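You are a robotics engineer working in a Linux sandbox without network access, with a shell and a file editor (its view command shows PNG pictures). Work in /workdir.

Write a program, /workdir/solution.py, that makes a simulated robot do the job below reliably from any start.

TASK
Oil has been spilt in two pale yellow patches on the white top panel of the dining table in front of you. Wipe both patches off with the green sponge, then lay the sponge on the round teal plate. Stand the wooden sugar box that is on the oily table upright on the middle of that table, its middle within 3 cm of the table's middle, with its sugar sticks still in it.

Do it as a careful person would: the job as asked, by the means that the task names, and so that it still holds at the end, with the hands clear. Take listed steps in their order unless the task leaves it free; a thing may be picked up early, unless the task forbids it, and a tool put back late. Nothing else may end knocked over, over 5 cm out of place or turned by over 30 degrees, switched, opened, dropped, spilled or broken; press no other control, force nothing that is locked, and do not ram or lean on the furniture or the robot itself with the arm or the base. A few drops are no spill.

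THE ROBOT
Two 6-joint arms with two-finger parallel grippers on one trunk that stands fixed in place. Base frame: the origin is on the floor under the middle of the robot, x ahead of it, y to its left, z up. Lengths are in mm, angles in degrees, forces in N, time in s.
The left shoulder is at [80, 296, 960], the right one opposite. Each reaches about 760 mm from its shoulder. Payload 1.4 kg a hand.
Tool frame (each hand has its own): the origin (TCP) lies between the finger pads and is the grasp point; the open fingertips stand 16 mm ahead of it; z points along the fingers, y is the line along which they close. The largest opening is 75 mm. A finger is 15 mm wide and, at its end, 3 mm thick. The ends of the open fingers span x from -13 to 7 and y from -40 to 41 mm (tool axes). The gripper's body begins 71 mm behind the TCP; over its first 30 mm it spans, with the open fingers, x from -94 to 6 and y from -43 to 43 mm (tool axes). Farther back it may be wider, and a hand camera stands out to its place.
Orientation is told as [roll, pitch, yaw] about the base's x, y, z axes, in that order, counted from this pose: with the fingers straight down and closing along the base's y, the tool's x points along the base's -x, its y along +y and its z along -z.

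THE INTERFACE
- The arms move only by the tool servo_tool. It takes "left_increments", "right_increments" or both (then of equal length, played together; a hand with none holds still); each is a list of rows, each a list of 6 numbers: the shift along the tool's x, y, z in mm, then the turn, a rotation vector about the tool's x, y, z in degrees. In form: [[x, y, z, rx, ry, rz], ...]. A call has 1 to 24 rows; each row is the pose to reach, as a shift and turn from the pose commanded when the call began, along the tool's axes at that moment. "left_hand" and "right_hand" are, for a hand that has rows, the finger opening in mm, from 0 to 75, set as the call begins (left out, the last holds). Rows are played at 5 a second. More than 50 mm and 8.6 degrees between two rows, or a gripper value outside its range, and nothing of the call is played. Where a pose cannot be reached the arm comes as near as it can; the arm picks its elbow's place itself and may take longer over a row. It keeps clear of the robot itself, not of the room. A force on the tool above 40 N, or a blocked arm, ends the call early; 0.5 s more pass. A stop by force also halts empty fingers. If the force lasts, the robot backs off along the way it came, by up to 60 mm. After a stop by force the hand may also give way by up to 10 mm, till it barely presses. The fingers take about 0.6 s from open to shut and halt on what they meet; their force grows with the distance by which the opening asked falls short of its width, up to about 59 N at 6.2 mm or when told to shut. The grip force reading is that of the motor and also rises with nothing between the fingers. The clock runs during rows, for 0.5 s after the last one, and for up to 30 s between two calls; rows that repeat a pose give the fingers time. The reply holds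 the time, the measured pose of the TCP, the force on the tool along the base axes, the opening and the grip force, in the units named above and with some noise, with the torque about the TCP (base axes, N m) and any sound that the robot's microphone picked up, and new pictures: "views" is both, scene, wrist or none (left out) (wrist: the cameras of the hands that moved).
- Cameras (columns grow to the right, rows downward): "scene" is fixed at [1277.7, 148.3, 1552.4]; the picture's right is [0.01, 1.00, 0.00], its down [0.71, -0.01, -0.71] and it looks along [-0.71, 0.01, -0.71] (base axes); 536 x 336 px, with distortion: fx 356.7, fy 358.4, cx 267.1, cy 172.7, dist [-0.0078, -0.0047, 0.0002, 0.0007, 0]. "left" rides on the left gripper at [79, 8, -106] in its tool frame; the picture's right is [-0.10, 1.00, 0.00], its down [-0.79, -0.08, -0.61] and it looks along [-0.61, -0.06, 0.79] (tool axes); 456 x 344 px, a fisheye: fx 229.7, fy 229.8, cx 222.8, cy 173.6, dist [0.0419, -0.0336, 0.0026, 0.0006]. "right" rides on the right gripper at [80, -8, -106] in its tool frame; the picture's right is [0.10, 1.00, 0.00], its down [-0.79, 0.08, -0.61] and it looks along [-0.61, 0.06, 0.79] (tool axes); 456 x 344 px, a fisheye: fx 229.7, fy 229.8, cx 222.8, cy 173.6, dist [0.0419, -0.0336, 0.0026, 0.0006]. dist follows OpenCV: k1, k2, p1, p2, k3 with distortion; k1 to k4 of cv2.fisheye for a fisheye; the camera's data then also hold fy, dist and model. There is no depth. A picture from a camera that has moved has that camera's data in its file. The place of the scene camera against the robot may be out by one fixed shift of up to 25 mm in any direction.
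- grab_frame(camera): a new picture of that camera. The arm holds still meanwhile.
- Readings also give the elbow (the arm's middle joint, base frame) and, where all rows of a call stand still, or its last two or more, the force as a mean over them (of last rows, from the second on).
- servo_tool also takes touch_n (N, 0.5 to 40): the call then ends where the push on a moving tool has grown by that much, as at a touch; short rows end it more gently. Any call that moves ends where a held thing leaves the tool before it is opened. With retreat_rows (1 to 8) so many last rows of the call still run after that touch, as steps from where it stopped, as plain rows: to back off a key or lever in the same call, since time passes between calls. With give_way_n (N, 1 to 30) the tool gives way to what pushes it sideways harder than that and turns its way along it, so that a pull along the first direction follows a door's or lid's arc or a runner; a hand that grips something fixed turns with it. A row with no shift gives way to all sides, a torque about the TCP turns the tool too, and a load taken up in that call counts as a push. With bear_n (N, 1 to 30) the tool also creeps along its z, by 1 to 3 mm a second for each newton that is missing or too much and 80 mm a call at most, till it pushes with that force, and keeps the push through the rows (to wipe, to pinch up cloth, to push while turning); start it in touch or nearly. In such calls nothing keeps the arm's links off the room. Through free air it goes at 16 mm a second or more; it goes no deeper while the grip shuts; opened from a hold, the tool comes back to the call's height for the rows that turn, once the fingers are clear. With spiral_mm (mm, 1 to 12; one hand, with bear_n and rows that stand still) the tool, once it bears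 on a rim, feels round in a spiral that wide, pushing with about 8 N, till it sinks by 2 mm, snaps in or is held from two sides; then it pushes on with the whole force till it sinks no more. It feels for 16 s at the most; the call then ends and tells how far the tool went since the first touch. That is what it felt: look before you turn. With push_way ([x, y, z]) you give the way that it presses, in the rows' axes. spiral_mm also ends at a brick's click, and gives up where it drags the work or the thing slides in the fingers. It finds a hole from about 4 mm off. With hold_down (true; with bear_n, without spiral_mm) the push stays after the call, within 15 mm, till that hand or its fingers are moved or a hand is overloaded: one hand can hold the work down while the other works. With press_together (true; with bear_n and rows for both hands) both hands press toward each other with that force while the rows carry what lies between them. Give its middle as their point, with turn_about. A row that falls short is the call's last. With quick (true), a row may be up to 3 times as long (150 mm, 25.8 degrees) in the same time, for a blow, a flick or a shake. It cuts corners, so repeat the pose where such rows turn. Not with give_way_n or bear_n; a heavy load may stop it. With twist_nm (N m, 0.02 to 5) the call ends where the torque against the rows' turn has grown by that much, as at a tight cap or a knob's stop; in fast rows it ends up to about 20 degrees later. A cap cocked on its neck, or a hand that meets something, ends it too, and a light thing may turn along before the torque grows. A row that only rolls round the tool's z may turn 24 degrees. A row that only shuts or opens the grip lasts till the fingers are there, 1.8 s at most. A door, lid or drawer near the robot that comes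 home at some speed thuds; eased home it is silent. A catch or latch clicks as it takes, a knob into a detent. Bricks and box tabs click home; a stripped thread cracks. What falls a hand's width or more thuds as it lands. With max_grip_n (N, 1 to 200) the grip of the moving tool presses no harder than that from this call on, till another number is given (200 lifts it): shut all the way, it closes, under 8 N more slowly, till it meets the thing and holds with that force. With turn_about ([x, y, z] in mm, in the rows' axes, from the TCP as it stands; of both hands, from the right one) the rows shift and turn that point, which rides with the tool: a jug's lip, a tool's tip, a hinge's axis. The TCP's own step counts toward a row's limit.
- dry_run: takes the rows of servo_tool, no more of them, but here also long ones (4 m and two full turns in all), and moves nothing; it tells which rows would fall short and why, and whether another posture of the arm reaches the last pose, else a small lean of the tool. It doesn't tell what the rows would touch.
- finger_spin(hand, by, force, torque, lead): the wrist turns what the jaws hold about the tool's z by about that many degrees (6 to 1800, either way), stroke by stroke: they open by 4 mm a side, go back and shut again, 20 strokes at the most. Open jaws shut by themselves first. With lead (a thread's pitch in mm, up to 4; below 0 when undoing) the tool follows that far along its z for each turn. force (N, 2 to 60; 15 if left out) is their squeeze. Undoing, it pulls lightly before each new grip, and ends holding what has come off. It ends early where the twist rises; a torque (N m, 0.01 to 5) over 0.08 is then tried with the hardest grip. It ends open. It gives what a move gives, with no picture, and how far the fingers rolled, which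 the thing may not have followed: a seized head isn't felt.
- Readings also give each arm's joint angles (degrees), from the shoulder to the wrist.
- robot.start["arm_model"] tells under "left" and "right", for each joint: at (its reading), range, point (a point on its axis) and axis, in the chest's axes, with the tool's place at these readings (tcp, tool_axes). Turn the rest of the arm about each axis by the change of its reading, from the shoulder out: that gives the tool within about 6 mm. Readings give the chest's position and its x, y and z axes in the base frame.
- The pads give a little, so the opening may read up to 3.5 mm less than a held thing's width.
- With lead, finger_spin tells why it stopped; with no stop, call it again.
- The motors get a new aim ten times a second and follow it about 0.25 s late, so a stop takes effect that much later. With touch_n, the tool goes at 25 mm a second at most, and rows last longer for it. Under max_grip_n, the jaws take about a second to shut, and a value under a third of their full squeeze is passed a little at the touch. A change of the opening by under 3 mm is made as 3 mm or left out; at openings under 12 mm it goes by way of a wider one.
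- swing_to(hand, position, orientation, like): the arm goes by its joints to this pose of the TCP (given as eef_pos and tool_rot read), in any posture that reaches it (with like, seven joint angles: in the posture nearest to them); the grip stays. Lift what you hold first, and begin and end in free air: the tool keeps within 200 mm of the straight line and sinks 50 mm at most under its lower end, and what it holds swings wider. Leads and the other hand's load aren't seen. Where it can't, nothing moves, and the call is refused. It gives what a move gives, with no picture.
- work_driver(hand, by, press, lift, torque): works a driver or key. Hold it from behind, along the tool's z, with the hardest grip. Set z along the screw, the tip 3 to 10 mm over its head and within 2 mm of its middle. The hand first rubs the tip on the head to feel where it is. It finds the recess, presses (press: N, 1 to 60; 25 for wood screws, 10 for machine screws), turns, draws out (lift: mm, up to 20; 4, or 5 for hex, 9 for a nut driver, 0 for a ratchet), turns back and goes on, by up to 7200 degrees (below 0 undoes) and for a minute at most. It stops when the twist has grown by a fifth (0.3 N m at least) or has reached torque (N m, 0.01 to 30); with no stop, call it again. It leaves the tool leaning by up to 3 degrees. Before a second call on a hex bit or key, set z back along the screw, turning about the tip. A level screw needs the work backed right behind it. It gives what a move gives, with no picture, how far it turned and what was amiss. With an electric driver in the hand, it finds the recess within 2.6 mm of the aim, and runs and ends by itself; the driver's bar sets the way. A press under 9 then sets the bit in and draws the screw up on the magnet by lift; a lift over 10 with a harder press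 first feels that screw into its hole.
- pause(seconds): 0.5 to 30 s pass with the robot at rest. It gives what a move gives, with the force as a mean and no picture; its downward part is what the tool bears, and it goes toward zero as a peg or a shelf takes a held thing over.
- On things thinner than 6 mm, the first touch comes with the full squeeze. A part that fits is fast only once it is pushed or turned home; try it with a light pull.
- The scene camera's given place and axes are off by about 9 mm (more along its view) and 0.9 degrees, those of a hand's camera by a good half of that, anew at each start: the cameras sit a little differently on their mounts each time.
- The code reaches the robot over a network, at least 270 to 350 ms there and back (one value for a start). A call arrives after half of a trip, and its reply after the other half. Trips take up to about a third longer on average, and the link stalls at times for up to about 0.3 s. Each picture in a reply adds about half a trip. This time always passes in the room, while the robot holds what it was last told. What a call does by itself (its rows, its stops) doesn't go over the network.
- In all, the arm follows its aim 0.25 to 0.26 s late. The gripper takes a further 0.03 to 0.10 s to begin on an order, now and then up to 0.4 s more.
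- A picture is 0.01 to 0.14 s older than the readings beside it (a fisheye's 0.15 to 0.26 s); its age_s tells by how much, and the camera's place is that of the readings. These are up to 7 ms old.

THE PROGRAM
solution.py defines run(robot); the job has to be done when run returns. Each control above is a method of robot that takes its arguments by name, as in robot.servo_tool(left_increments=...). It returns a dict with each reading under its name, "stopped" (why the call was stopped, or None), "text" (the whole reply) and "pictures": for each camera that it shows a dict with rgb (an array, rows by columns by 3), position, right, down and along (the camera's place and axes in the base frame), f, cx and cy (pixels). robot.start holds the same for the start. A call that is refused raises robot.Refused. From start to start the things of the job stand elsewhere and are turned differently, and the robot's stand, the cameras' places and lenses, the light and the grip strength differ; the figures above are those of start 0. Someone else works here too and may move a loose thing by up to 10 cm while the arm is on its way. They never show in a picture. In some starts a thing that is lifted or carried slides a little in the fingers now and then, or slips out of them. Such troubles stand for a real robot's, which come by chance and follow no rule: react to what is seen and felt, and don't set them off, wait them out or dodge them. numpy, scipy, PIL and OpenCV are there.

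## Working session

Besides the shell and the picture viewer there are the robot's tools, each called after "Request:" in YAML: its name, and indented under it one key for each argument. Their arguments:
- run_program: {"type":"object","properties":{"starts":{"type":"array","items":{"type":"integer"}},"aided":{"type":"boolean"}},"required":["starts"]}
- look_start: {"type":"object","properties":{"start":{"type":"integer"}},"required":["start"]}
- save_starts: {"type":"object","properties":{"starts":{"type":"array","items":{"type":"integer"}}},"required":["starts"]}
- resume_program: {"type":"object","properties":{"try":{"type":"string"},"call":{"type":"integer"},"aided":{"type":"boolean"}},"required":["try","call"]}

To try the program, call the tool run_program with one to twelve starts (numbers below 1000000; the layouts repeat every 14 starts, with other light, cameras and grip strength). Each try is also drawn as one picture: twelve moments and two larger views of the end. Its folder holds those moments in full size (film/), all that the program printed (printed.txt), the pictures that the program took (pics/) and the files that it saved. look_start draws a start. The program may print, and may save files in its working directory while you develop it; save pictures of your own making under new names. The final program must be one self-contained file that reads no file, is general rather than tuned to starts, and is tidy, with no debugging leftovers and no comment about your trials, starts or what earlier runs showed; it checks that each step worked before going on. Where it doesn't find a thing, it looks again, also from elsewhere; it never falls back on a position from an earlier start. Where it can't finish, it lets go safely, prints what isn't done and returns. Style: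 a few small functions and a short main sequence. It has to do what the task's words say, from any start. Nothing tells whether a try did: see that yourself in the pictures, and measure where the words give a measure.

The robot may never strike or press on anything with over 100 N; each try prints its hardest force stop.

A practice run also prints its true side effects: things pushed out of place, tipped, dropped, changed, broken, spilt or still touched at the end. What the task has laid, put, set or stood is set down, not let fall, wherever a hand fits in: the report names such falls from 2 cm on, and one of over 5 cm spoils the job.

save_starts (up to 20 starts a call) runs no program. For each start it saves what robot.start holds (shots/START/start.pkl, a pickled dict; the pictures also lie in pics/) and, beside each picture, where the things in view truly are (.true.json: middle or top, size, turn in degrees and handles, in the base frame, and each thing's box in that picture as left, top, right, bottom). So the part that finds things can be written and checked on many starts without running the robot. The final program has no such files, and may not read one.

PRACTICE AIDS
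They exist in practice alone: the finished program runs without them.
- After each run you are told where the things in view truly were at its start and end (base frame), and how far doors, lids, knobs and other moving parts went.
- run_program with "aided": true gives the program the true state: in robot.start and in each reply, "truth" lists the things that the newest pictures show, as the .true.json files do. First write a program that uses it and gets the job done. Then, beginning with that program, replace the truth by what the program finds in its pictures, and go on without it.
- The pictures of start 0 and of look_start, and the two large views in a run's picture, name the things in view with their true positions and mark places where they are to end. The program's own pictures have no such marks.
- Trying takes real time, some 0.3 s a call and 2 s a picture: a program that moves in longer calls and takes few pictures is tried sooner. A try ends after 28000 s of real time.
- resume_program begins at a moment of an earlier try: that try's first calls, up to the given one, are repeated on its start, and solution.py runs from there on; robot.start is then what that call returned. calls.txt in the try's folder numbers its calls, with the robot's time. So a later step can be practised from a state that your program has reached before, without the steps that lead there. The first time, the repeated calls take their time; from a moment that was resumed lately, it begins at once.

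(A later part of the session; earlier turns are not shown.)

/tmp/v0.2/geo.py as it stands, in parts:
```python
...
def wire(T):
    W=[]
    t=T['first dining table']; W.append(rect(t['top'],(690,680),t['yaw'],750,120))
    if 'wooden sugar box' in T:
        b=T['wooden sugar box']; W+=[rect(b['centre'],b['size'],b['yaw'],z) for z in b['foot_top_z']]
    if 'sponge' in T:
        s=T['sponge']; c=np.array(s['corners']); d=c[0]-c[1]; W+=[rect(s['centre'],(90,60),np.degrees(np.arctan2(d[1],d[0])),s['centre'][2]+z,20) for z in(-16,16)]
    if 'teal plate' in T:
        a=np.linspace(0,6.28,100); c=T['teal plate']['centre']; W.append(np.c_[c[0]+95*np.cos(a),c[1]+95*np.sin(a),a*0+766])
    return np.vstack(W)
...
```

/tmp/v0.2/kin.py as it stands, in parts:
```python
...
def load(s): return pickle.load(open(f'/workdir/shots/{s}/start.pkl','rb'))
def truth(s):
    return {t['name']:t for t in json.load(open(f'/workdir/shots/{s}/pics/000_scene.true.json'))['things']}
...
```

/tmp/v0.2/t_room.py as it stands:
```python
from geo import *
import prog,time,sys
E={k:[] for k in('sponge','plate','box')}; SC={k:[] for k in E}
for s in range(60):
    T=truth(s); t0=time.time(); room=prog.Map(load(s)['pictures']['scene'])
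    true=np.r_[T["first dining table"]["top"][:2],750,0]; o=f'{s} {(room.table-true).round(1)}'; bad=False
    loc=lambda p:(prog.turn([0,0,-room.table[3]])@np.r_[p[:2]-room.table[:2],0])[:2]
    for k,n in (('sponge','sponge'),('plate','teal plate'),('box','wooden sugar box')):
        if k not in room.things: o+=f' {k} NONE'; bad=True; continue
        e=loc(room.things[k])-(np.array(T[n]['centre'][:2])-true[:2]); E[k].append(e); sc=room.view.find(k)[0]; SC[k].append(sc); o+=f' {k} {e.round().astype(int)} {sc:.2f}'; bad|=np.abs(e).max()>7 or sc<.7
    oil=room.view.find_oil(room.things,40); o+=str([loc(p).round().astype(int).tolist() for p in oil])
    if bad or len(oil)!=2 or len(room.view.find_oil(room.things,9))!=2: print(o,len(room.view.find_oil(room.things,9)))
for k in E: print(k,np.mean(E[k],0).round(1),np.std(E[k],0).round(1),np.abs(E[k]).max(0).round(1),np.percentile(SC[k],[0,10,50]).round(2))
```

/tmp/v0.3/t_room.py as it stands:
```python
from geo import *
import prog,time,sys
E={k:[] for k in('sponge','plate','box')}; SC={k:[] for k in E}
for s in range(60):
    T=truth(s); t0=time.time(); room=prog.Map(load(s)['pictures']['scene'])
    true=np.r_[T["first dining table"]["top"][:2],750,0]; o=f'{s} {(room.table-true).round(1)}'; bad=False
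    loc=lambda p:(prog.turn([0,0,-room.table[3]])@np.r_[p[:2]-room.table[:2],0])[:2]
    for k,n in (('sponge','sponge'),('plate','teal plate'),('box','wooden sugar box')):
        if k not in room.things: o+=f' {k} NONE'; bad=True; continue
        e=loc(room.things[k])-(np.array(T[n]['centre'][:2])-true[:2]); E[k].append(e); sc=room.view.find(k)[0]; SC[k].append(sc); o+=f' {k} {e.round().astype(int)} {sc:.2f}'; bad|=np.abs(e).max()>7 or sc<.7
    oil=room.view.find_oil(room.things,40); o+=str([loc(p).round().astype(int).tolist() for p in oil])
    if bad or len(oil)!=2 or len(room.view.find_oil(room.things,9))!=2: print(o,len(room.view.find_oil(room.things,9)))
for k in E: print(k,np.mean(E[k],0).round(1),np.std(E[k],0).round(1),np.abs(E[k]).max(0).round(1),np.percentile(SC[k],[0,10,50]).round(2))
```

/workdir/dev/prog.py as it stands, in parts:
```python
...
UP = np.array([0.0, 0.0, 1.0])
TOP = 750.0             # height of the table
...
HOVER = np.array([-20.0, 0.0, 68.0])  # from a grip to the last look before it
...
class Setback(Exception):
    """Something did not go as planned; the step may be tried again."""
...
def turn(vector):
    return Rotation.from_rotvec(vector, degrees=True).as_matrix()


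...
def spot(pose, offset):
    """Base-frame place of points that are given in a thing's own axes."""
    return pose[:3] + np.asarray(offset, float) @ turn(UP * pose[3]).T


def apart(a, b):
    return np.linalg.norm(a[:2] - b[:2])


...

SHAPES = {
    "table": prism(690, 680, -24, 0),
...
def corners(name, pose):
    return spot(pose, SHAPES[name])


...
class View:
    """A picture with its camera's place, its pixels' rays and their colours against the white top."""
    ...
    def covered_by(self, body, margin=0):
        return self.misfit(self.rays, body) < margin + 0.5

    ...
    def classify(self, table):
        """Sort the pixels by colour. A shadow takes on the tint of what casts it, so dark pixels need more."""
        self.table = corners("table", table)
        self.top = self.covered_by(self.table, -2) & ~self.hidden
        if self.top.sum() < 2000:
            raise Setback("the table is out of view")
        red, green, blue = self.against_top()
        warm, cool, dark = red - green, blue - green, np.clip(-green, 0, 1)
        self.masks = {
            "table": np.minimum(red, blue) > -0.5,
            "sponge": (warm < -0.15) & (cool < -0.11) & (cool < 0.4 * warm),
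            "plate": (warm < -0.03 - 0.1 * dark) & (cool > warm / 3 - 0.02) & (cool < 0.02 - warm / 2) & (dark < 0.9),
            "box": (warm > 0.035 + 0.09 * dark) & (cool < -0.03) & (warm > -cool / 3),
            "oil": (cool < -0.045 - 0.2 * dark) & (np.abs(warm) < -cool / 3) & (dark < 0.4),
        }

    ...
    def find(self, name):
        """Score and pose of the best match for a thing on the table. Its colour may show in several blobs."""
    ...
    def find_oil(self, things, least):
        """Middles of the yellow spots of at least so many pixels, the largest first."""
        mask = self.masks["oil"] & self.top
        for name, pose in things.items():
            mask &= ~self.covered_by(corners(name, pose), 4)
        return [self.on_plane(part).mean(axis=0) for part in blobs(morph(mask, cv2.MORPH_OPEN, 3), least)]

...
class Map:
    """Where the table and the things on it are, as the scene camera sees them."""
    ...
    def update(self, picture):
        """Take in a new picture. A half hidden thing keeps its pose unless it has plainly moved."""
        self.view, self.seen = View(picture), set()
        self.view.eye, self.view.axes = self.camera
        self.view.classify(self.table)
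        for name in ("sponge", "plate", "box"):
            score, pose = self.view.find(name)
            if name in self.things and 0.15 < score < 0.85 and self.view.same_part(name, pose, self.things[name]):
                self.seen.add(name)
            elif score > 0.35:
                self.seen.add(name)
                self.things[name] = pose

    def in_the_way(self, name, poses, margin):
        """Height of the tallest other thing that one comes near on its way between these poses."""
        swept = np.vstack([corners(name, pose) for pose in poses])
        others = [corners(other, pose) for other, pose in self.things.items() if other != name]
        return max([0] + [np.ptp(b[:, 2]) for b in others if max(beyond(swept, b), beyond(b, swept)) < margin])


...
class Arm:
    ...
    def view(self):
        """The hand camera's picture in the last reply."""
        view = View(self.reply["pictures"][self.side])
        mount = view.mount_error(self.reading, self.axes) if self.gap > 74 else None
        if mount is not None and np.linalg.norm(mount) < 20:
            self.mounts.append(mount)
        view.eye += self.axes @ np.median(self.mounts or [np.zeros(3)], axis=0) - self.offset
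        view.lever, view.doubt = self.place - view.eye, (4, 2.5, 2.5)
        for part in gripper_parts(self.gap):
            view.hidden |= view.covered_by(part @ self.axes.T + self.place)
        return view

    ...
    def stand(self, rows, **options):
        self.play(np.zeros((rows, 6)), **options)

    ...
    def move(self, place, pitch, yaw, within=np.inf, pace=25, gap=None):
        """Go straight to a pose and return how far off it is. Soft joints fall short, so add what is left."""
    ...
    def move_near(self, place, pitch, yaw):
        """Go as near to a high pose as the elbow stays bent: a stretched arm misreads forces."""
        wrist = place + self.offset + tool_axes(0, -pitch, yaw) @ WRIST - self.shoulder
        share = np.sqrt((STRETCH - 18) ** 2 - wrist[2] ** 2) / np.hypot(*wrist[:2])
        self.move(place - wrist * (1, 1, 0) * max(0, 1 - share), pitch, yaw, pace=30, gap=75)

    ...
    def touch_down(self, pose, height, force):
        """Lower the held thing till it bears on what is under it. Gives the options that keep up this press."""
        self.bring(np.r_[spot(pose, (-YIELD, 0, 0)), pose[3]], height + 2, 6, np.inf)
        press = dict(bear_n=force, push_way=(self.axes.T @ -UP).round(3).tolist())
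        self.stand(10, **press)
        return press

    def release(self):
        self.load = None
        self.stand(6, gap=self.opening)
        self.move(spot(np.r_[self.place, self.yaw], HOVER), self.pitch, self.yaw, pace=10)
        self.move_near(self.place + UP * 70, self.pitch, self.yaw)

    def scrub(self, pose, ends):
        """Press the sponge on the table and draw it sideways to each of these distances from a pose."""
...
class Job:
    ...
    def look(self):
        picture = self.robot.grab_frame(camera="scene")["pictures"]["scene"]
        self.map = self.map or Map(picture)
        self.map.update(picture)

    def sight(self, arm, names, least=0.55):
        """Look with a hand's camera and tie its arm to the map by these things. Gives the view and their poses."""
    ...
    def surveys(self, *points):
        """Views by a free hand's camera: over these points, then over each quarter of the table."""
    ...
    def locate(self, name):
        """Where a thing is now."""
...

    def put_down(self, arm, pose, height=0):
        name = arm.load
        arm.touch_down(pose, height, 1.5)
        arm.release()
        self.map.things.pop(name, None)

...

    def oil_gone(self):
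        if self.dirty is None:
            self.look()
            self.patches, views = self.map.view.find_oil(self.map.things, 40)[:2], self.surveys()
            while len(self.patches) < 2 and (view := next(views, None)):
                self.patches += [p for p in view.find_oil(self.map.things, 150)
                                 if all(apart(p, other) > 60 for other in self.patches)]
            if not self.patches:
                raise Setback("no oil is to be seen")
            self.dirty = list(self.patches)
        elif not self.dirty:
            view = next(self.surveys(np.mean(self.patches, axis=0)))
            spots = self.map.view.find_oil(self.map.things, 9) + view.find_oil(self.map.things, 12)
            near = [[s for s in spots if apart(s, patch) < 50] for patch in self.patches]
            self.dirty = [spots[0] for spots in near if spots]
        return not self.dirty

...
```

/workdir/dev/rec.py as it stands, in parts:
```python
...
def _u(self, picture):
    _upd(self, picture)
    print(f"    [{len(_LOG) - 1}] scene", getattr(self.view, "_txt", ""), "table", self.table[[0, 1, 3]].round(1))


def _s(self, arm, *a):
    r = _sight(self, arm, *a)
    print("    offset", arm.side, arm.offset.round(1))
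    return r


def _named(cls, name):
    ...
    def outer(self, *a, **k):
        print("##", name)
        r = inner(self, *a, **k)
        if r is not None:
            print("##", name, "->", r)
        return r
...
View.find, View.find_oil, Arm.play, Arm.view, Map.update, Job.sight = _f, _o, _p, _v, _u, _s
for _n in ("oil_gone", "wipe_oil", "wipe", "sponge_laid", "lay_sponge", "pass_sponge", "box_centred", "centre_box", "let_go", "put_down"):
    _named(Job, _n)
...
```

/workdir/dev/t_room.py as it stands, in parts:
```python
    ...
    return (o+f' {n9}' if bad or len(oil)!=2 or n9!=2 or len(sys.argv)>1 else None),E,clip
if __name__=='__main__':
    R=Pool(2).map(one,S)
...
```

```bash
cd /workdir/dev; cp prog.py prog_v3.py; cat > t_over.py <<'EOF'
from geo import *
import sys,os,importlib
prog=importlib.import_module(sys.argv[1])
from multiprocessing import Pool
S=list(range(200,242))
def over(P,s,L):
    T=truth(s); v=prog.View(P); top=v.covered_by(prog.corners('table',np.r_[T['first dining table']['top'],0.]),-8)
    g=L/np.median(P['rgb'][top][:,1])*(1+np.random.RandomState(s).uniform(-.02,.02,3))
    return dict(P,rgb=np.clip(P['rgb']*max(1,g[1])/g[1]*g,0,255).astype(np.uint8))
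def one(a):
    s,L=a; T=truth(s); P=over(load(s)['pictures']['scene'],s,L)
    true=np.r_[T["first dining table"]["top"][:2],750,0]
    try: room=prog.Map(P); room.update(P)
    except Exception as e: return s,L,repr(e)
    loc=lambda p:(prog.turn([0,0,-room.table[3]])@np.r_[p[:2]-room.table[:2],0])[:2]
    E={'table':(np.linalg.norm((room.table-true)[:2]),1)}
    for k,n in (('sponge','sponge'),('plate','teal plate'),('box','wooden sugar box')):
        sc,p=room.view.find(k)
        E[k]=(np.linalg.norm(loc(p)-(np.array(T[n]['centre'][:2])-true[:2])) if p is not None else 999,sc)
    oil=[loc(p) for p in room.view.find_oil(room.things,40)]
    good=sum(min(np.linalg.norm(p-q) for q in ((-160,-62),(-8,-110)))<15 for p in oil)
    E['oil']=(good,len(oil)-good)
    return s,L,E
if __name__=='__main__':
    for L in map(int,sys.argv[2:]):
        R=Pool(2).map(one,[(s,L) for s in S]); print('== level',L)
        for s,_,E in R:
            if isinstance(E,str): print(s,E); continue
            o=' '.join(f'{k} {E[k][0]:.0f}/{E[k][1]:.2f}' for k in ('sponge','plate','box') if E[k][0]>12 or E[k][1]<.55)
            if E['table'][0]>28: o+=f" TABLE {E['table'][0]:.0f}"
            if E['oil']!=(2,0): o+=f" oil {E['oil']}"
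            if o: print(s,o,end=' | ')
        print()
EOF
export OMP_NUM_THREADS=1 OPENBLAS_NUM_THREADS=1; time python t_over.py prog 265 285 310
```

```text
== level 265
201 plate 41/0.36 box 9/0.53 oil (np.int64(1), np.int64(0)) | 206  oil (np.int64(2), np.int64(5)) | 207 plate 20/0.58 oil (np.int64(1), np.int64(0)) | 208 plate 18/0.50 box 44/0.20 oil (np.int64(2), np.int64(3)) | 212 plate 14/0.78 box 32/0.51 oil (np.int64(2), np.int64(2)) | 213 plate 44/0.53 box 39/0.63 oil (np.int64(2), np.int64(1)) | 215 box 7/0.48 | 216 plate 24/0.51 box 7/0.37 oil (np.int64(1), np.int64(0)) | 217 plate 292/0.16 box 124/0.02 oil (np.int64(1), np.int64(3)) | 218  oil (np.int64(1), np.int64(0)) | 219 plate 93/0.34 oil (np.int64(2), np.int64(3)) | 221  oil (np.int64(2), np.int64(4)) | 224 plate 50/0.20 oil (np.int64(1), np.int64(1)) | 225 plate 66/0.26 oil (np.int64(1), np.int64(0)) | 232 box 5/0.50 | 233  oil (np.int64(2), np.int64(3)) | 235 plate 107/0.31 | 236 plate 35/0.40 box 113/0.20 oil (np.int64(2), np.int64(2)) | 240 plate 20/0.68 box 14/0.47 | 241 plate 18/0.72 | 
== level 285
201 plate 31/0.45 box 10/0.52 oil (np.int64(1), np.int64(0)) | 202 plate 130/0.07 box 65/0.37 | 203  oil (np.int64(2), np.int64(2)) | 205 plate 54/0.22 | 206 plate 24/0.60 oil (np.int64(2), np.int64(4)) | 207 plate 18/0.56 oil (np.int64(2), np.int64(2)) | 208 plate 42/0.30 box 61/0.13 oil (np.int64(0), np.int64(2)) | 210 box 13/0.59 oil (np.int64(2), np.int64(4)) | 211  oil (np.int64(1), np.int64(0)) | 212 box 73/0.26 oil (np.int64(2), np.int64(3)) | 213 plate 329/0.31 box 108/0.10 oil (np.int64(0), np.int64(1)) | 214 plate 37/0.53 box 31/0.37 oil (np.int64(2), np.int64(2)) | 215 box 99/0.11 oil (np.int64(2), np.int64(1)) | 216 plate 257/0.02 box 999/0.00 oil (np.int64(0), np.int64(1)) | 217 plate 315/0.09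 box 999/0.00 oil (np.int64(0), np.int64(2)) | 218 plate 15/0.53 oil (np.int64(1), np.int64(0)) | 219 plate 102/0.30 oil (np.int64(2), np.int64(9)) | 220 plate 16/0.79 box 55/0.34 oil (np.int64(2), np.int64(3)) | 221 box 39/0.63 oil (np.int64(1), np.int64(4)) | 222  oil (np.int64(2), np.int64(1)) | 224 plate 40/0.55 | 225 plate 34/0.54 box 8/0.54 oil (np.int64(1), np.int64(0)) | 226 plate 16/0.69 | 227 plate 37/0.53 box 82/0.17 oil (np.int64(0), np.int64(2)) | 228 plate 28/0.64 | 229  oil (np.int64(2), np.int64(1)) | 230 box 39/0.41 oil (np.int64(2), np.int64(2)) | 231  oil (np.int64(2), np.int64(1)) | 232 plate 18/0.49 box 93/0.16 oil (np.int64(2), np.int64(1)) | 233 box 47/0.24 oil (np.int64(2), np.int64(2)) | 234 plate 20/0.69 oil (np.int64(2), np.int64(1)) | 235 plate 111/0.27 oil (np.int64(2), np.int64(1)) | 236 plate 32/0.28 box 104/0.08 oil (np.int64(2), np.int64(1)) | 237 box 35/0.74 oil (np.int64(2), np.int64(1)) | 238 plate 357/0.56 box 50/0.29 oil (np.int64(1), np.int64(1)) | 240 plate 23/0.64 box 22/0.46 | 241 plate 26/0.63 | 
== level 310
200 box 13/0.77 | 201 box 94/0.24 oil (np.int64(1), np.int64(2)) | 202 plate 8/0.46 box 66/0.30 | 203 box 6/0.35 oil (np.int64(2), np.int64(3)) | 204 plate 20/0.66 box 12/0.31 oil (np.int64(2), np.int64(2)) | 205 plate 25/0.55 box 100/0.21 oil (np.int64(2), np.int64(3)) | 206 plate 38/0.57 oil (np.int64(2), np.int64(4)) | 207  oil (np.int64(1), np.int64(0)) | 208 plate 22/0.44 box 61/0.13 oil (np.int64(2), np.int64(2)) | 210 box 35/0.38 oil (np.int64(2), np.int64(3)) | 211  oil (np.int64(1), np.int64(0)) | 212 box 73/0.25 oil (np.int64(2), np.int64(2)) | 213 plate 27/0.54 box 115/0.07 oil (np.int64(0), np.int64(2)) | 214 plate 29/0.59 box 44/0.32 oil (np.int64(2), np.int64(3)) | 215 box 38/0.09 oil (np.int64(2), np.int64(1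)) | 216 plate 76/0.12 box 999/0.00 oil (np.int64(1), np.int64(3)) | 217 plate 355/0.18 box 999/0.00 oil (np.int64(0), np.int64(2)) | 218 plate 27/0.52 oil (np.int64(1), np.int64(0)) | 219 plate 100/0.25 box 14/0.64 oil (np.int64(2), np.int64(3)) | 220 plate 16/0.83 box 44/0.24 oil (np.int64(2), np.int64(3)) | 221 box 40/0.50 oil (np.int64(2), np.int64(5)) | 222 box 69/0.26 oil (np.int64(2), np.int64(3)) | 223 plate 13/0.82 box 37/0.38 oil (np.int64(2), np.int64(1)) | 224 plate 47/0.38 oil (0, 0) | 225 plate 27/0.54 box 93/0.17 oil (np.int64(1), np.int64(2)) | 226 plate 13/0.66 | 227 plate 27/0.70 box 83/0.16 oil (np.int64(2), np.int64(2)) | 228 plate 30/0.65 | 230 box 63/0.33 oil (np.int64(2), np.int64(3)) | 231 box 8/0.33 oil (np.int64(2), np.int64(6)) | 232 box 93/0.15 oil (np.int64(2), np.int64(1)) | 233 box 50/0.21 oil (np.int64(2), np.int64(1)) | 234  oil (np.int64(1), np.int64(3)) | 235 plate 1/0.41 | 236 plate 22/0.58 box 101/0.07 oil (np.int64(2), np.int64(3)) | 237 box 29/0.81 oil (np.int64(1), np.int64(1)) | 238 plate 35/0.52 box 109/0.20 oil (np.int64(2), np.int64(2)) | 239  oil (np.int64(2), np.int64(1)) | 240 plate 19/0.67 box 34/0.36 oil (np.int64(2), np.int64(1)) | 241 plate 19/0.75 box 71/0.32 oil (np.int64(2), np.int64(3)) | 
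real	1m41.288s
user	2m48.894s
sys	0m6.512s
```

```bash
cd /workdir/dev; python - <<'EOF'
s=open('prog.py').read()
def rep(a,b):
    global s
    assert s.count(a)==1,a
    s=s.replace(a,b)
rep('''        warm, cool, dark = red - green, blue - green, np.clip(-green, 0, 1)
''','''        warm, cool, dark = red - green, blue - green, np.clip(-green, 0, 1)
        clipped = self.rgb > 251
        self.washed_out = clipped[self.top].any(axis=1).mean() > 0.5
''')
rep('''            "box": (warm > 0.035 + 0.09 * dark) & (cool < -0.03) & (warm > -cool / 3),
            "oil": (cool < -0.045 - 0.2 * dark) & (np.abs(warm) < -cool / 3) & (dark < 0.4),
''','''            "box": (cool < -0.03) & (clipped[..., 0] | (warm > np.maximum(0.035 + 0.09 * dark, -cool / 3))),
            "oil": (cool < -0.045 - 0.2 * dark) & (warm > cool / 2) & (warm < -cool / 3) & (dark < 0.4),
''')
open('prog.py','w').write(s)
EOF
export OMP_NUM_THREADS=1 OPENBLAS_NUM_THREADS=1; python t_room.py; sed -i "s/E\['oil'\]=(good,len(oil)-good)/E['oil']=(int(good),int(len(oil)-good))/" t_over.py; python t_over.py prog 250 265 285
```

```text
15 L1 clip [0. 0. 0.] [-10. -19.   1.] sponge [-1  0] 0.96 plate [-1 -8] 0.80 box [-4  1] 0.86[[-10, -109], [-159, -61]] 2
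26 L12 clip [0. 0. 0.] [-11. -11.   0.] sponge [0 0] 0.97 plate [-7 -3] 0.71 box [ 1 -1] 0.92[[-8, -110], [-159, -62]] 2
52 L10 clip [0. 0. 0.] [-8.  6. -0.] sponge [0 1] 0.94 plate [ 8 -5] 0.91 box [2 1] 0.95[[-7, -109], [-159, -61]] 2
54 L12 clip [0. 0. 0.] [0. 0. 0.] sponge [3 0] 0.96 plate [-9 -2] 0.85 box [3 1] 0.93[[-7, -111], [-158, -62]] 2
151 L11 clip [0.81 0.84 0.77] [-5. -6. -0.] sponge [2 0] 0.92 plate [3 0] 0.89 box [-8  3] 0.79[[-8, -109], [-160, -61], [117, 124], [15, 61]] 4
219 L9 clip [0. 0. 0.] [15. -5.  0.] sponge [-1  0] 0.96 plate [-6 -3] 0.58 box [ 1 -1] 0.95[[-10, -110], [-159, -62]] 2
224 L0 clip [0.25 0.5  0.5 ] [-16.  11.   1.] sponge [-2 -2] 0.97 plate [-7  0] 0.64 box [ 0 -2] 0.95[[-161, -63], [-8, -110]] 2
226 L2 clip [0. 0. 0.] [ 19. -10.   0.] sponge [-2 -1] 0.96 plate [3 0] 0.66 box [ 0 -1] 0.96[[-11, -110], [-160, -62]] 2
235 L11 clip [0. 0. 0.] [-4.  1. -1.] sponge [1 0] 0.95 plate [-13 -11] 0.55 box [1 1] 0.95[[-7, -108], [-159, -61]] 2
241 L3 clip [0. 0. 0.] [-14.   6.   0.] sponge [0 1] 0.95 plate [ 7 -2] 0.85 box [2 1] 0.96[[-7, -109], [-159, -61]] 2
254 L2 clip [0. 0. 0.] [-9. -1.  0.] sponge [0 2] 0.96 plate [0 1] 0.94 box [0 3] 0.58[[-159, -61], [-7, -109]] 2
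259 L7 clip [0.06 0.27 0.24] [ 17. -11.   1.] sponge [1 1] 0.96 plate [-3  0] 0.94 box [2 2] 0.67[[-8, -109], [-159, -61]] 2
262 L10 clip [0. 0. 0.] [ 8. -1.  1.] sponge [ 2 -1] 0.95 plate [ 8 -7] 0.92 box [ 4 -2] 0.95[[-6, -112], [-157, -64]] 2
sponge 162 [0.  0.2] [1.  0.8] [3.2 2.4] [0.92 0.94 0.96]
plate 162 [ 0.1 -0.9] [3.2 1.9] [13.  10.7] [0.55 0.85 0.92]
box 162 [1.3 0.2] [1.8 1.8] [7.6 5.6] [0.58 0.92 0.95]
clipped [(40, [0.7, 0.7, 0.6]), (44, [0.4, 0.6, 0.6]), (151, [0.8, 0.8, 0.8]), (216, [0.0, 0.2, 0.4]), (218, [0.4, 0.6, 0.6]), (224, [0.2, 0.5, 0.5]), (265, [0.3, 0.4, 0.4]), (271, [0.7, 0.6, 0.2]), (284, [0.2, 0.3, 0.2])]
== level 250
213 box 16/0.65 | 217 box 25/0.63 oil (2, 1) | 219 plate 4/0.54 oil (2, 1) | 235 plate 21/0.53 | 
== level 265
201 plate 41/0.36 oil (3, 0) | 206 box 82/0.14 oil (2, 6) | 207 plate 20/0.58 | 208 plate 18/0.50 box 44/0.20 oil (2, 3) | 212 plate 14/0.78 box 85/0.25 oil (1, 2) | 213 plate 44/0.53 box 39/0.63 oil (2, 1) | 216 plate 24/0.51 box 7/0.37 oil (1, 0) | 217 plate 292/0.16 box 124/0.02 oil (2, 2) | 218  oil (1, 0) | 219 plate 93/0.34 box 45/0.32 oil (2, 4) | 221 box 160/0.16 oil (2, 4) | 224 plate 50/0.20 | 225 plate 66/0.26 | 233 box 17/0.48 oil (2, 3) | 235 plate 107/0.31 | 236 plate 35/0.40 | 237 box 59/0.46 | 240 plate 20/0.68 | 241 plate 18/0.72 | 
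== level 285
201 plate 31/0.45 oil (1, 1) | 202 plate 130/0.07 box 64/0.48 | 203 box 53/0.29 oil (2, 2) | 205 plate 54/0.22 | 206 plate 24/0.60 box 16/0.44 oil (2, 3) | 207 plate 18/0.56 oil (2, 2) | 208 plate 42/0.30 box 61/0.13 oil (2, 2) | 210  oil (2, 4) | 211  oil (1, 0) | 212 box 23/0.39 oil (1, 6) | 213 plate 329/0.31 box 38/0.40 oil (2, 1) | 214 plate 37/0.53 | 215 box 17/0.59 oil (2, 3) | 216 plate 257/0.02 box 112/0.06 oil (0, 1) | 217 plate 315/0.09 box 999/0.00 oil (0, 1) | 218 plate 15/0.53 oil (1, 0) | 219 plate 102/0.30 box 19/0.52 oil (2, 8) | 220 plate 16/0.79 oil (2, 1) | 221 box 312/0.54 oil (1, 2) | 222  oil (2, 2) | 224 plate 40/0.55 | 225 plate 34/0.54 | 226 plate 16/0.69 | 227 plate 37/0.53 | 228 plate 28/0.64 | 229  oil (2, 1) | 230  oil (2, 2) | 231  oil (2, 1) | 232 plate 18/0.49 | 233  oil (2, 5) | 234 plate 20/0.69 oil (2, 4) | 235 plate 111/0.27 oil (2, 1) | 236 plate 32/0.28 | 237 box 53/0.68 oil (2, 1) | 238 plate 357/0.56 | 240 plate 23/0.64 | 241 plate 26/0.63 | 
```

```bash
cd /workdir/dev; python - <<'EOF'
s=open('prog.py').read()
def rep(a,b):
    global s
    assert s.count(a)==1,a
    s=s.replace(a,b)
rep('''        """Take in a new picture. A half hidden thing keeps its pose unless it has plainly moved."""
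''','''        """Take in a new picture. A half hidden thing keeps its pose unless it has plainly moved.

        In a washed-out picture pale things merge with the top, so only a very good match counts there.
        """
''')
rep('''        for name in ("sponge", "plate", "box"):
            score, pose = self.view.find(name)''','''        for name in THINGS:
            score, pose = self.view.find(name)''')
rep('''            elif score > 0.35:''','''            elif score > (0.8 if self.view.washed_out else 0.35):''')
rep('''SHAPES = {''','''THINGS = ("sponge", "plate", "box")
SHAPES = {''')
rep('''    def release(self):
        self.load = None
        self.stand(6, gap=self.opening)
        self.move(spot(np.r_[self.place, self.yaw], HOVER), self.pitch, self.yaw, pace=10)
        self.move_near(self.place + UP * 70, self.pitch, self.yaw)

''','')
rep('''    def put_down(self, arm, pose, height=0):
        name = arm.load
        arm.touch_down(pose, height, 1.5)
        arm.release()
''','''    def release(self, arm):
        """Open and rise. A sponge that clings to a finger looms large: set it down again and step aside."""
        arm.load = None
        arm.stand(6, gap=arm.opening)
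        low = np.r_[arm.place, arm.yaw]
        lying = corners("sponge", np.r_[low[:2], TOP, low[3]])
        for aside in (6, -6, 6, -6):
            arm.move(spot(np.r_[arm.place, arm.yaw], HOVER), arm.pitch, arm.yaw, pace=10)
            view = self.sight(arm, [])[0]
            if (view.masks["sponge"] & view.covered_by(lying, 30)).sum() < 1.35 * view.covered_by(lying).sum():
                break
            for across in (0, aside):
                arm.move(spot(low, (0, across, 0)), arm.pitch, arm.yaw, 3, 8)
        arm.move_near(arm.place + UP * 70, arm.pitch, arm.yaw)

    def put_down(self, arm, pose, height=0):
        name = arm.load
        arm.touch_down(pose, height, 1.5)
        self.release(arm)
''')
rep('''                    arm.release()
''','''                    self.release(arm)
''')
rep('''    def oil_gone(self):
        if self.dirty is None:
            self.look()
            self.patches, views = self.map.view.find_oil(self.map.things, 40)[:2], self.surveys()
            while len(self.patches) < 2 and (view := next(views, None)):
                self.patches += [p for p in view.find_oil(self.map.things, 150)
                                 if all(apart(p, other) > 60 for other in self.patches)]
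            if not self.patches:
                raise Setback("no oil is to be seen")
            self.dirty = list(self.patches)
''','''    def find_patches(self):
        """The two oil patches, from the scene camera or else from the hands' cameras."""
        self.look()
        for name in THINGS:
            if name not in self.map.things:
                self.locate(name)
        patches, views = self.map.find_oil(40)[:2], self.surveys()
        while len(patches) < 2 and (view := next(views, None)):
            patches += [p for p in view.find_oil(self.map.things, 150) if all(apart(p, old) > 60 for old in patches)]
        if not patches:
            raise Setback("no oil is to be seen")
        return patches

    def oil_gone(self):
        if self.dirty is None:
            self.patches = self.find_patches()
            self.dirty = list(self.patches)
''')
rep('''self.map.view.find_oil(self.map.things, 9) +''','''self.map.find_oil(9) +''')
rep('''    def in_the_way(self''','''    def find_oil(self, least):
        return [] if self.view.washed_out else self.view.find_oil(self.things, least)

    def in_the_way(self''')
open('prog.py','w').write(s)
r=open('rec.py').read()
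r=r.replace('"let_go", "put_down"):','"let_go", "put_down", "release", "locate"):')
r=r.replace('''    print("    offset", arm.side, arm.offset.round(1))
''','''    print("    offset", arm.side, arm.offset.round(1), "clip", round((r[0].rgb[r[0].top].max(axis=1) > 251).mean(), 2))
    if not a[0]:
        lying = corners("sponge", np.r_[spot(np.r_[arm.place, arm.yaw], -HOVER)[:2], TOP, arm.yaw])
        print("    loom", round((r[0].masks["sponge"] & r[0].covered_by(lying, 30)).sum() / max(1, r[0].covered_by(lying).sum()), 2))
''')
r=r.replace('''"table", self.table[[0, 1, 3]].round(1))''','''"table", self.table[[0, 1, 3]].round(1), "WASHED" * int(self.view.washed_out))''')
r=r.replace('''print("##", name)''','''print("##", name, *[x for x in a if isinstance(x, str)])''')
open('rec.py','w').write(r)
EOF
cd ..; cat dev/prog.py dev/rec.py > solution.py; python -c "import runpy; runpy.run_path('solution.py')"
```

```text
(no output)
```

Request:
run_program:
  starts: [140,151,218,292,224,209]
  aided: true

```text
start 140: the program ran to its end; ended at 243 s after 140 calls; force stops 0; side effects: none; picture: runs/034_start140/film.png
truly, at the start (base frame, mm): sponge middle [334.0, -64.0, 766.0]; teal plate middle [377.0, 308.0, 758.0], turned 15.0 degrees; wooden sugar box middle [615.0, 223.0, 777.0], turned 0.0 degrees; first dining table top [605.0, 90.0, 750.0], turned 0.0 degrees; sugar stick middle [615.0, 198.0, 759.0], turned 0.0 degrees; sugar stick middle [615.0, 223.0, 759.0], turned 0.0 degrees; sugar stick middle [615.0, 248.0, 759.0], turned 0.0 degrees
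truly, at the end (base frame, mm): sponge middle [374.0, 302.0, 772.0]; teal plate middle [377.0, 308.0, 758.0], turned 15.0 degrees; wooden sugar box middle [604.0, 94.0, 777.0], turned -1.0 degrees; first dining table top [605.0, 90.0, 750.0], turned 0.0 degrees
                                                                                                                                                                                                                                                                                                                                                                                                                                                                                                                                                                                                                                                                                                                                                                                                                                                                                                                                                                                                                                                                                                                                                                                                                                                                                                                                                                                                                                                                                                                                                                                                                                                                                                                                                                                                                                                                                                                                                                                                                                                                                                                                                                                                                      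                                                                                                                                                                                                                                                                                                                                                                          end

start 151: the program ran to its end; ended at 311 s after 165 calls; force stops 0; side effects: none; picture: runs/034_start151/film.png
truly, at the start (base frame, mm): sponge middle [388.0, -77.0, 766.0]; teal plate middle [395.0, 261.0, 758.0], turned -14.0 degrees; wooden sugar box middle [674.0, 167.0, 777.0], turned 0.0 degrees; first dining table top [655.0, 40.0, 750.0], turned 0.0 degrees; sugar stick middle [674.0, 192.0, 759.0], turned 0.0 degrees; sugar stick middle [674.0, 167.0, 759.0], turned 0.0 degrees; sugar stick middle [674.0, 142.0, 759.0], turned 0.0 degrees
truly, at the end (base frame, mm): sponge middle [392.0, 251.0, 772.0]; teal plate middle [395.0, 261.0, 758.0], turned -14.0 degrees; wooden sugar box middle [660.0, 35.0, 777.0], turned 0.0 degrees; first dining table top [655.0, 40.0, 750.0], turned 0.0 degrees
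                                                                                                                                                                                                                                                                                                                                                                                                                                                                                                                                                                                                                                                                                                                                                                                                                                                                                                                                                                                                                                                                                                                                                                                                                                                                                                                                                                                                                                                                                                                                                                                                                                                                                                                                                                                                                                                                                                                                                                                                                                                                                                                                                                                                                                                                                                                                                                                                                                                                                                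                                                                                                end

start 218: the program ran to its end; ended at 202 s after 111 calls; force stops 0; side effects: none; picture: runs/034_start218/film.png
truly, at the start (base frame, mm): sponge middle [450.0, -100.0, 766.0]; teal plate middle [371.0, 236.0, 758.0], turned 155.0 degrees; wooden sugar box middle [661.0, 245.0, 777.0], turned 0.0 degrees; first dining table top [605.0, 90.0, 750.0], turned 0.0 degrees; sugar stick middle [661.0, 220.0, 759.0], turned 0.0 degrees; sugar stick middle [661.0, 245.0, 759.0], turned 0.0 degrees; sugar stick middle [661.0, 270.0, 759.0], turned 0.0 degrees
truly, at the end (base frame, mm): sponge middle [372.0, 239.0, 772.0]; teal plate middle [371.0, 236.0, 758.0], turned 155.0 degrees; wooden sugar box middle [605.0, 96.0, 777.0], turned -1.0 degrees; first dining table top [605.0, 90.0, 750.0], turned 0.0 degrees
                                                                                                                                                                                                                                                                                                                                                                                                                                                                                                                                                                                                                                                                                                                                                                                                                                                                                                                                                                                                                                                                                                                                                                                                                                                                                                                                                                                                                                                                                          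                                                                                                                                                                                                                                                                                                                                                                                                                                                                                                                                                                                                                                                                                                                                                                                                                                                                                                                                                                                                                                                                                                      end

start 292: the program ran to its end; ended at 193 s after 106 calls; force stops 0; side effects: none; picture: runs/034_start292/film.png
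truly, at the start (base frame, mm): sponge middle [450.0, -150.0, 766.0]; teal plate middle [398.0, 176.0, 758.0], turned 92.0 degrees; wooden sugar box middle [640.0, 180.0, 777.0], turned 0.0 degrees; first dining table top [605.0, 40.0, 750.0], turned 0.0 degrees; sugar stick middle [640.0, 155.0, 759.0], turned 0.0 degrees; sugar stick middle [640.0, 180.0, 759.0], turned 0.0 degrees; sugar stick middle [640.0, 205.0, 759.0], turned 0.0 degrees
truly, at the end (base frame, mm): sponge middle [392.0, 184.0, 772.0]; teal plate middle [398.0, 176.0, 758.0], turned 92.0 degrees; wooden sugar box middle [605.0, 49.0, 777.0], turned 1.0 degrees; first dining table top [605.0, 40.0, 750.0], turned 0.0 degrees
                                                                                                                                                                                                                                                                                                                                                                                                                                                                                                                                                                                                                                                                                                                                                                                                                                                                                                                                                                                                                                                                                                                                                                                                                                                                                                                                                                                                                                                                                                                                                                                                                                                                                                                                                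                                                                                                                                                                                                                                                                                                                                                                                                                                                                                                                                                                                                                                                                                                                                                                                                                                                end

start 224: the program ran to its end; ended at 290 s after 161 calls; force stops 0; side effects: spare sponge was laid on the spill, not wiped over it; picture: runs/034_start224/film.png
truly, at the start (base frame, mm): sponge middle [334.0, -64.0, 766.0]; teal plate middle [377.0, 308.0, 758.0], turned 15.0 degrees; wooden sugar box middle [615.0, 223.0, 777.0], turned 0.0 degrees; first dining table top [605.0, 90.0, 750.0], turned 0.0 degrees; sugar stick middle [615.0, 198.0, 759.0], turned 0.0 degrees; sugar stick middle [615.0, 223.0, 759.0], turned 0.0 degrees; sugar stick middle [615.0, 248.0, 759.0], turned 0.0 degrees
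truly, at the end (base frame, mm): sponge middle [363.0, 292.0, 773.0]; teal plate middle [377.0, 308.0, 758.0], turned 15.0 degrees; wooden sugar box middle [605.0, 97.0, 777.0], turned 0.0 degrees; first dining table top [605.0, 90.0, 750.0], turned 0.0 degrees
                                                                                                                                                                                                                                                                                                                                                                                                                                                                                                                                                                                                                                                                                                                                                                                                                                                                                                                                                                                                                                                                                                                                                                                                                                                                                                                                                                                                                                                                                                                                                                                                                                                                                                                                                                                                                                                                                                                                                                                                                                                                                                                                                                                                                       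                                                                                                                                                                                                                                                                                                                                                                         end

start 209: the program ran to its end; ended at 251 s after 141 calls; force stops 0; side effects: none; picture: runs/034_start209/film.png
truly, at the start (base frame, mm): sponge middle [450.0, -100.0, 766.0]; teal plate middle [372.0, 305.0, 758.0], turned -157.0 degrees; wooden sugar box middle [660.0, 293.0, 777.0], turned 0.0 degrees; first dining table top [605.0, 90.0, 750.0], turned 0.0 degrees; sugar stick middle [660.0, 268.0, 759.0], turned 0.0 degrees; sugar stick middle [660.0, 293.0, 759.0], turned 0.0 degrees; sugar stick middle [660.0, 318.0, 759.0], turned 0.0 degrees
truly, at the end (base frame, mm): sponge middle [372.0, 294.0, 772.0]; teal plate middle [372.0, 305.0, 758.0], turned -157.0 degrees; wooden sugar box middle [608.0, 91.0, 777.0], turned -3.0 degrees; first dining table top [605.0, 90.0, 750.0], turned 0.0 degrees
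                                                                                                                                                                                                                                                                                                                                                                                                                                                                                                                                                                                                                                                                                                                                                                                                                                                                                                                                                                                                                                                                                                                                                                                                                                                                                                                                                                                                                                                                                                                                                                                                                                                                                                                                                                                                                                                                                                                                                                                                                                                                                                                                                                                                                                                                                                                                                                                                                                                                                                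                                                                                                end
```

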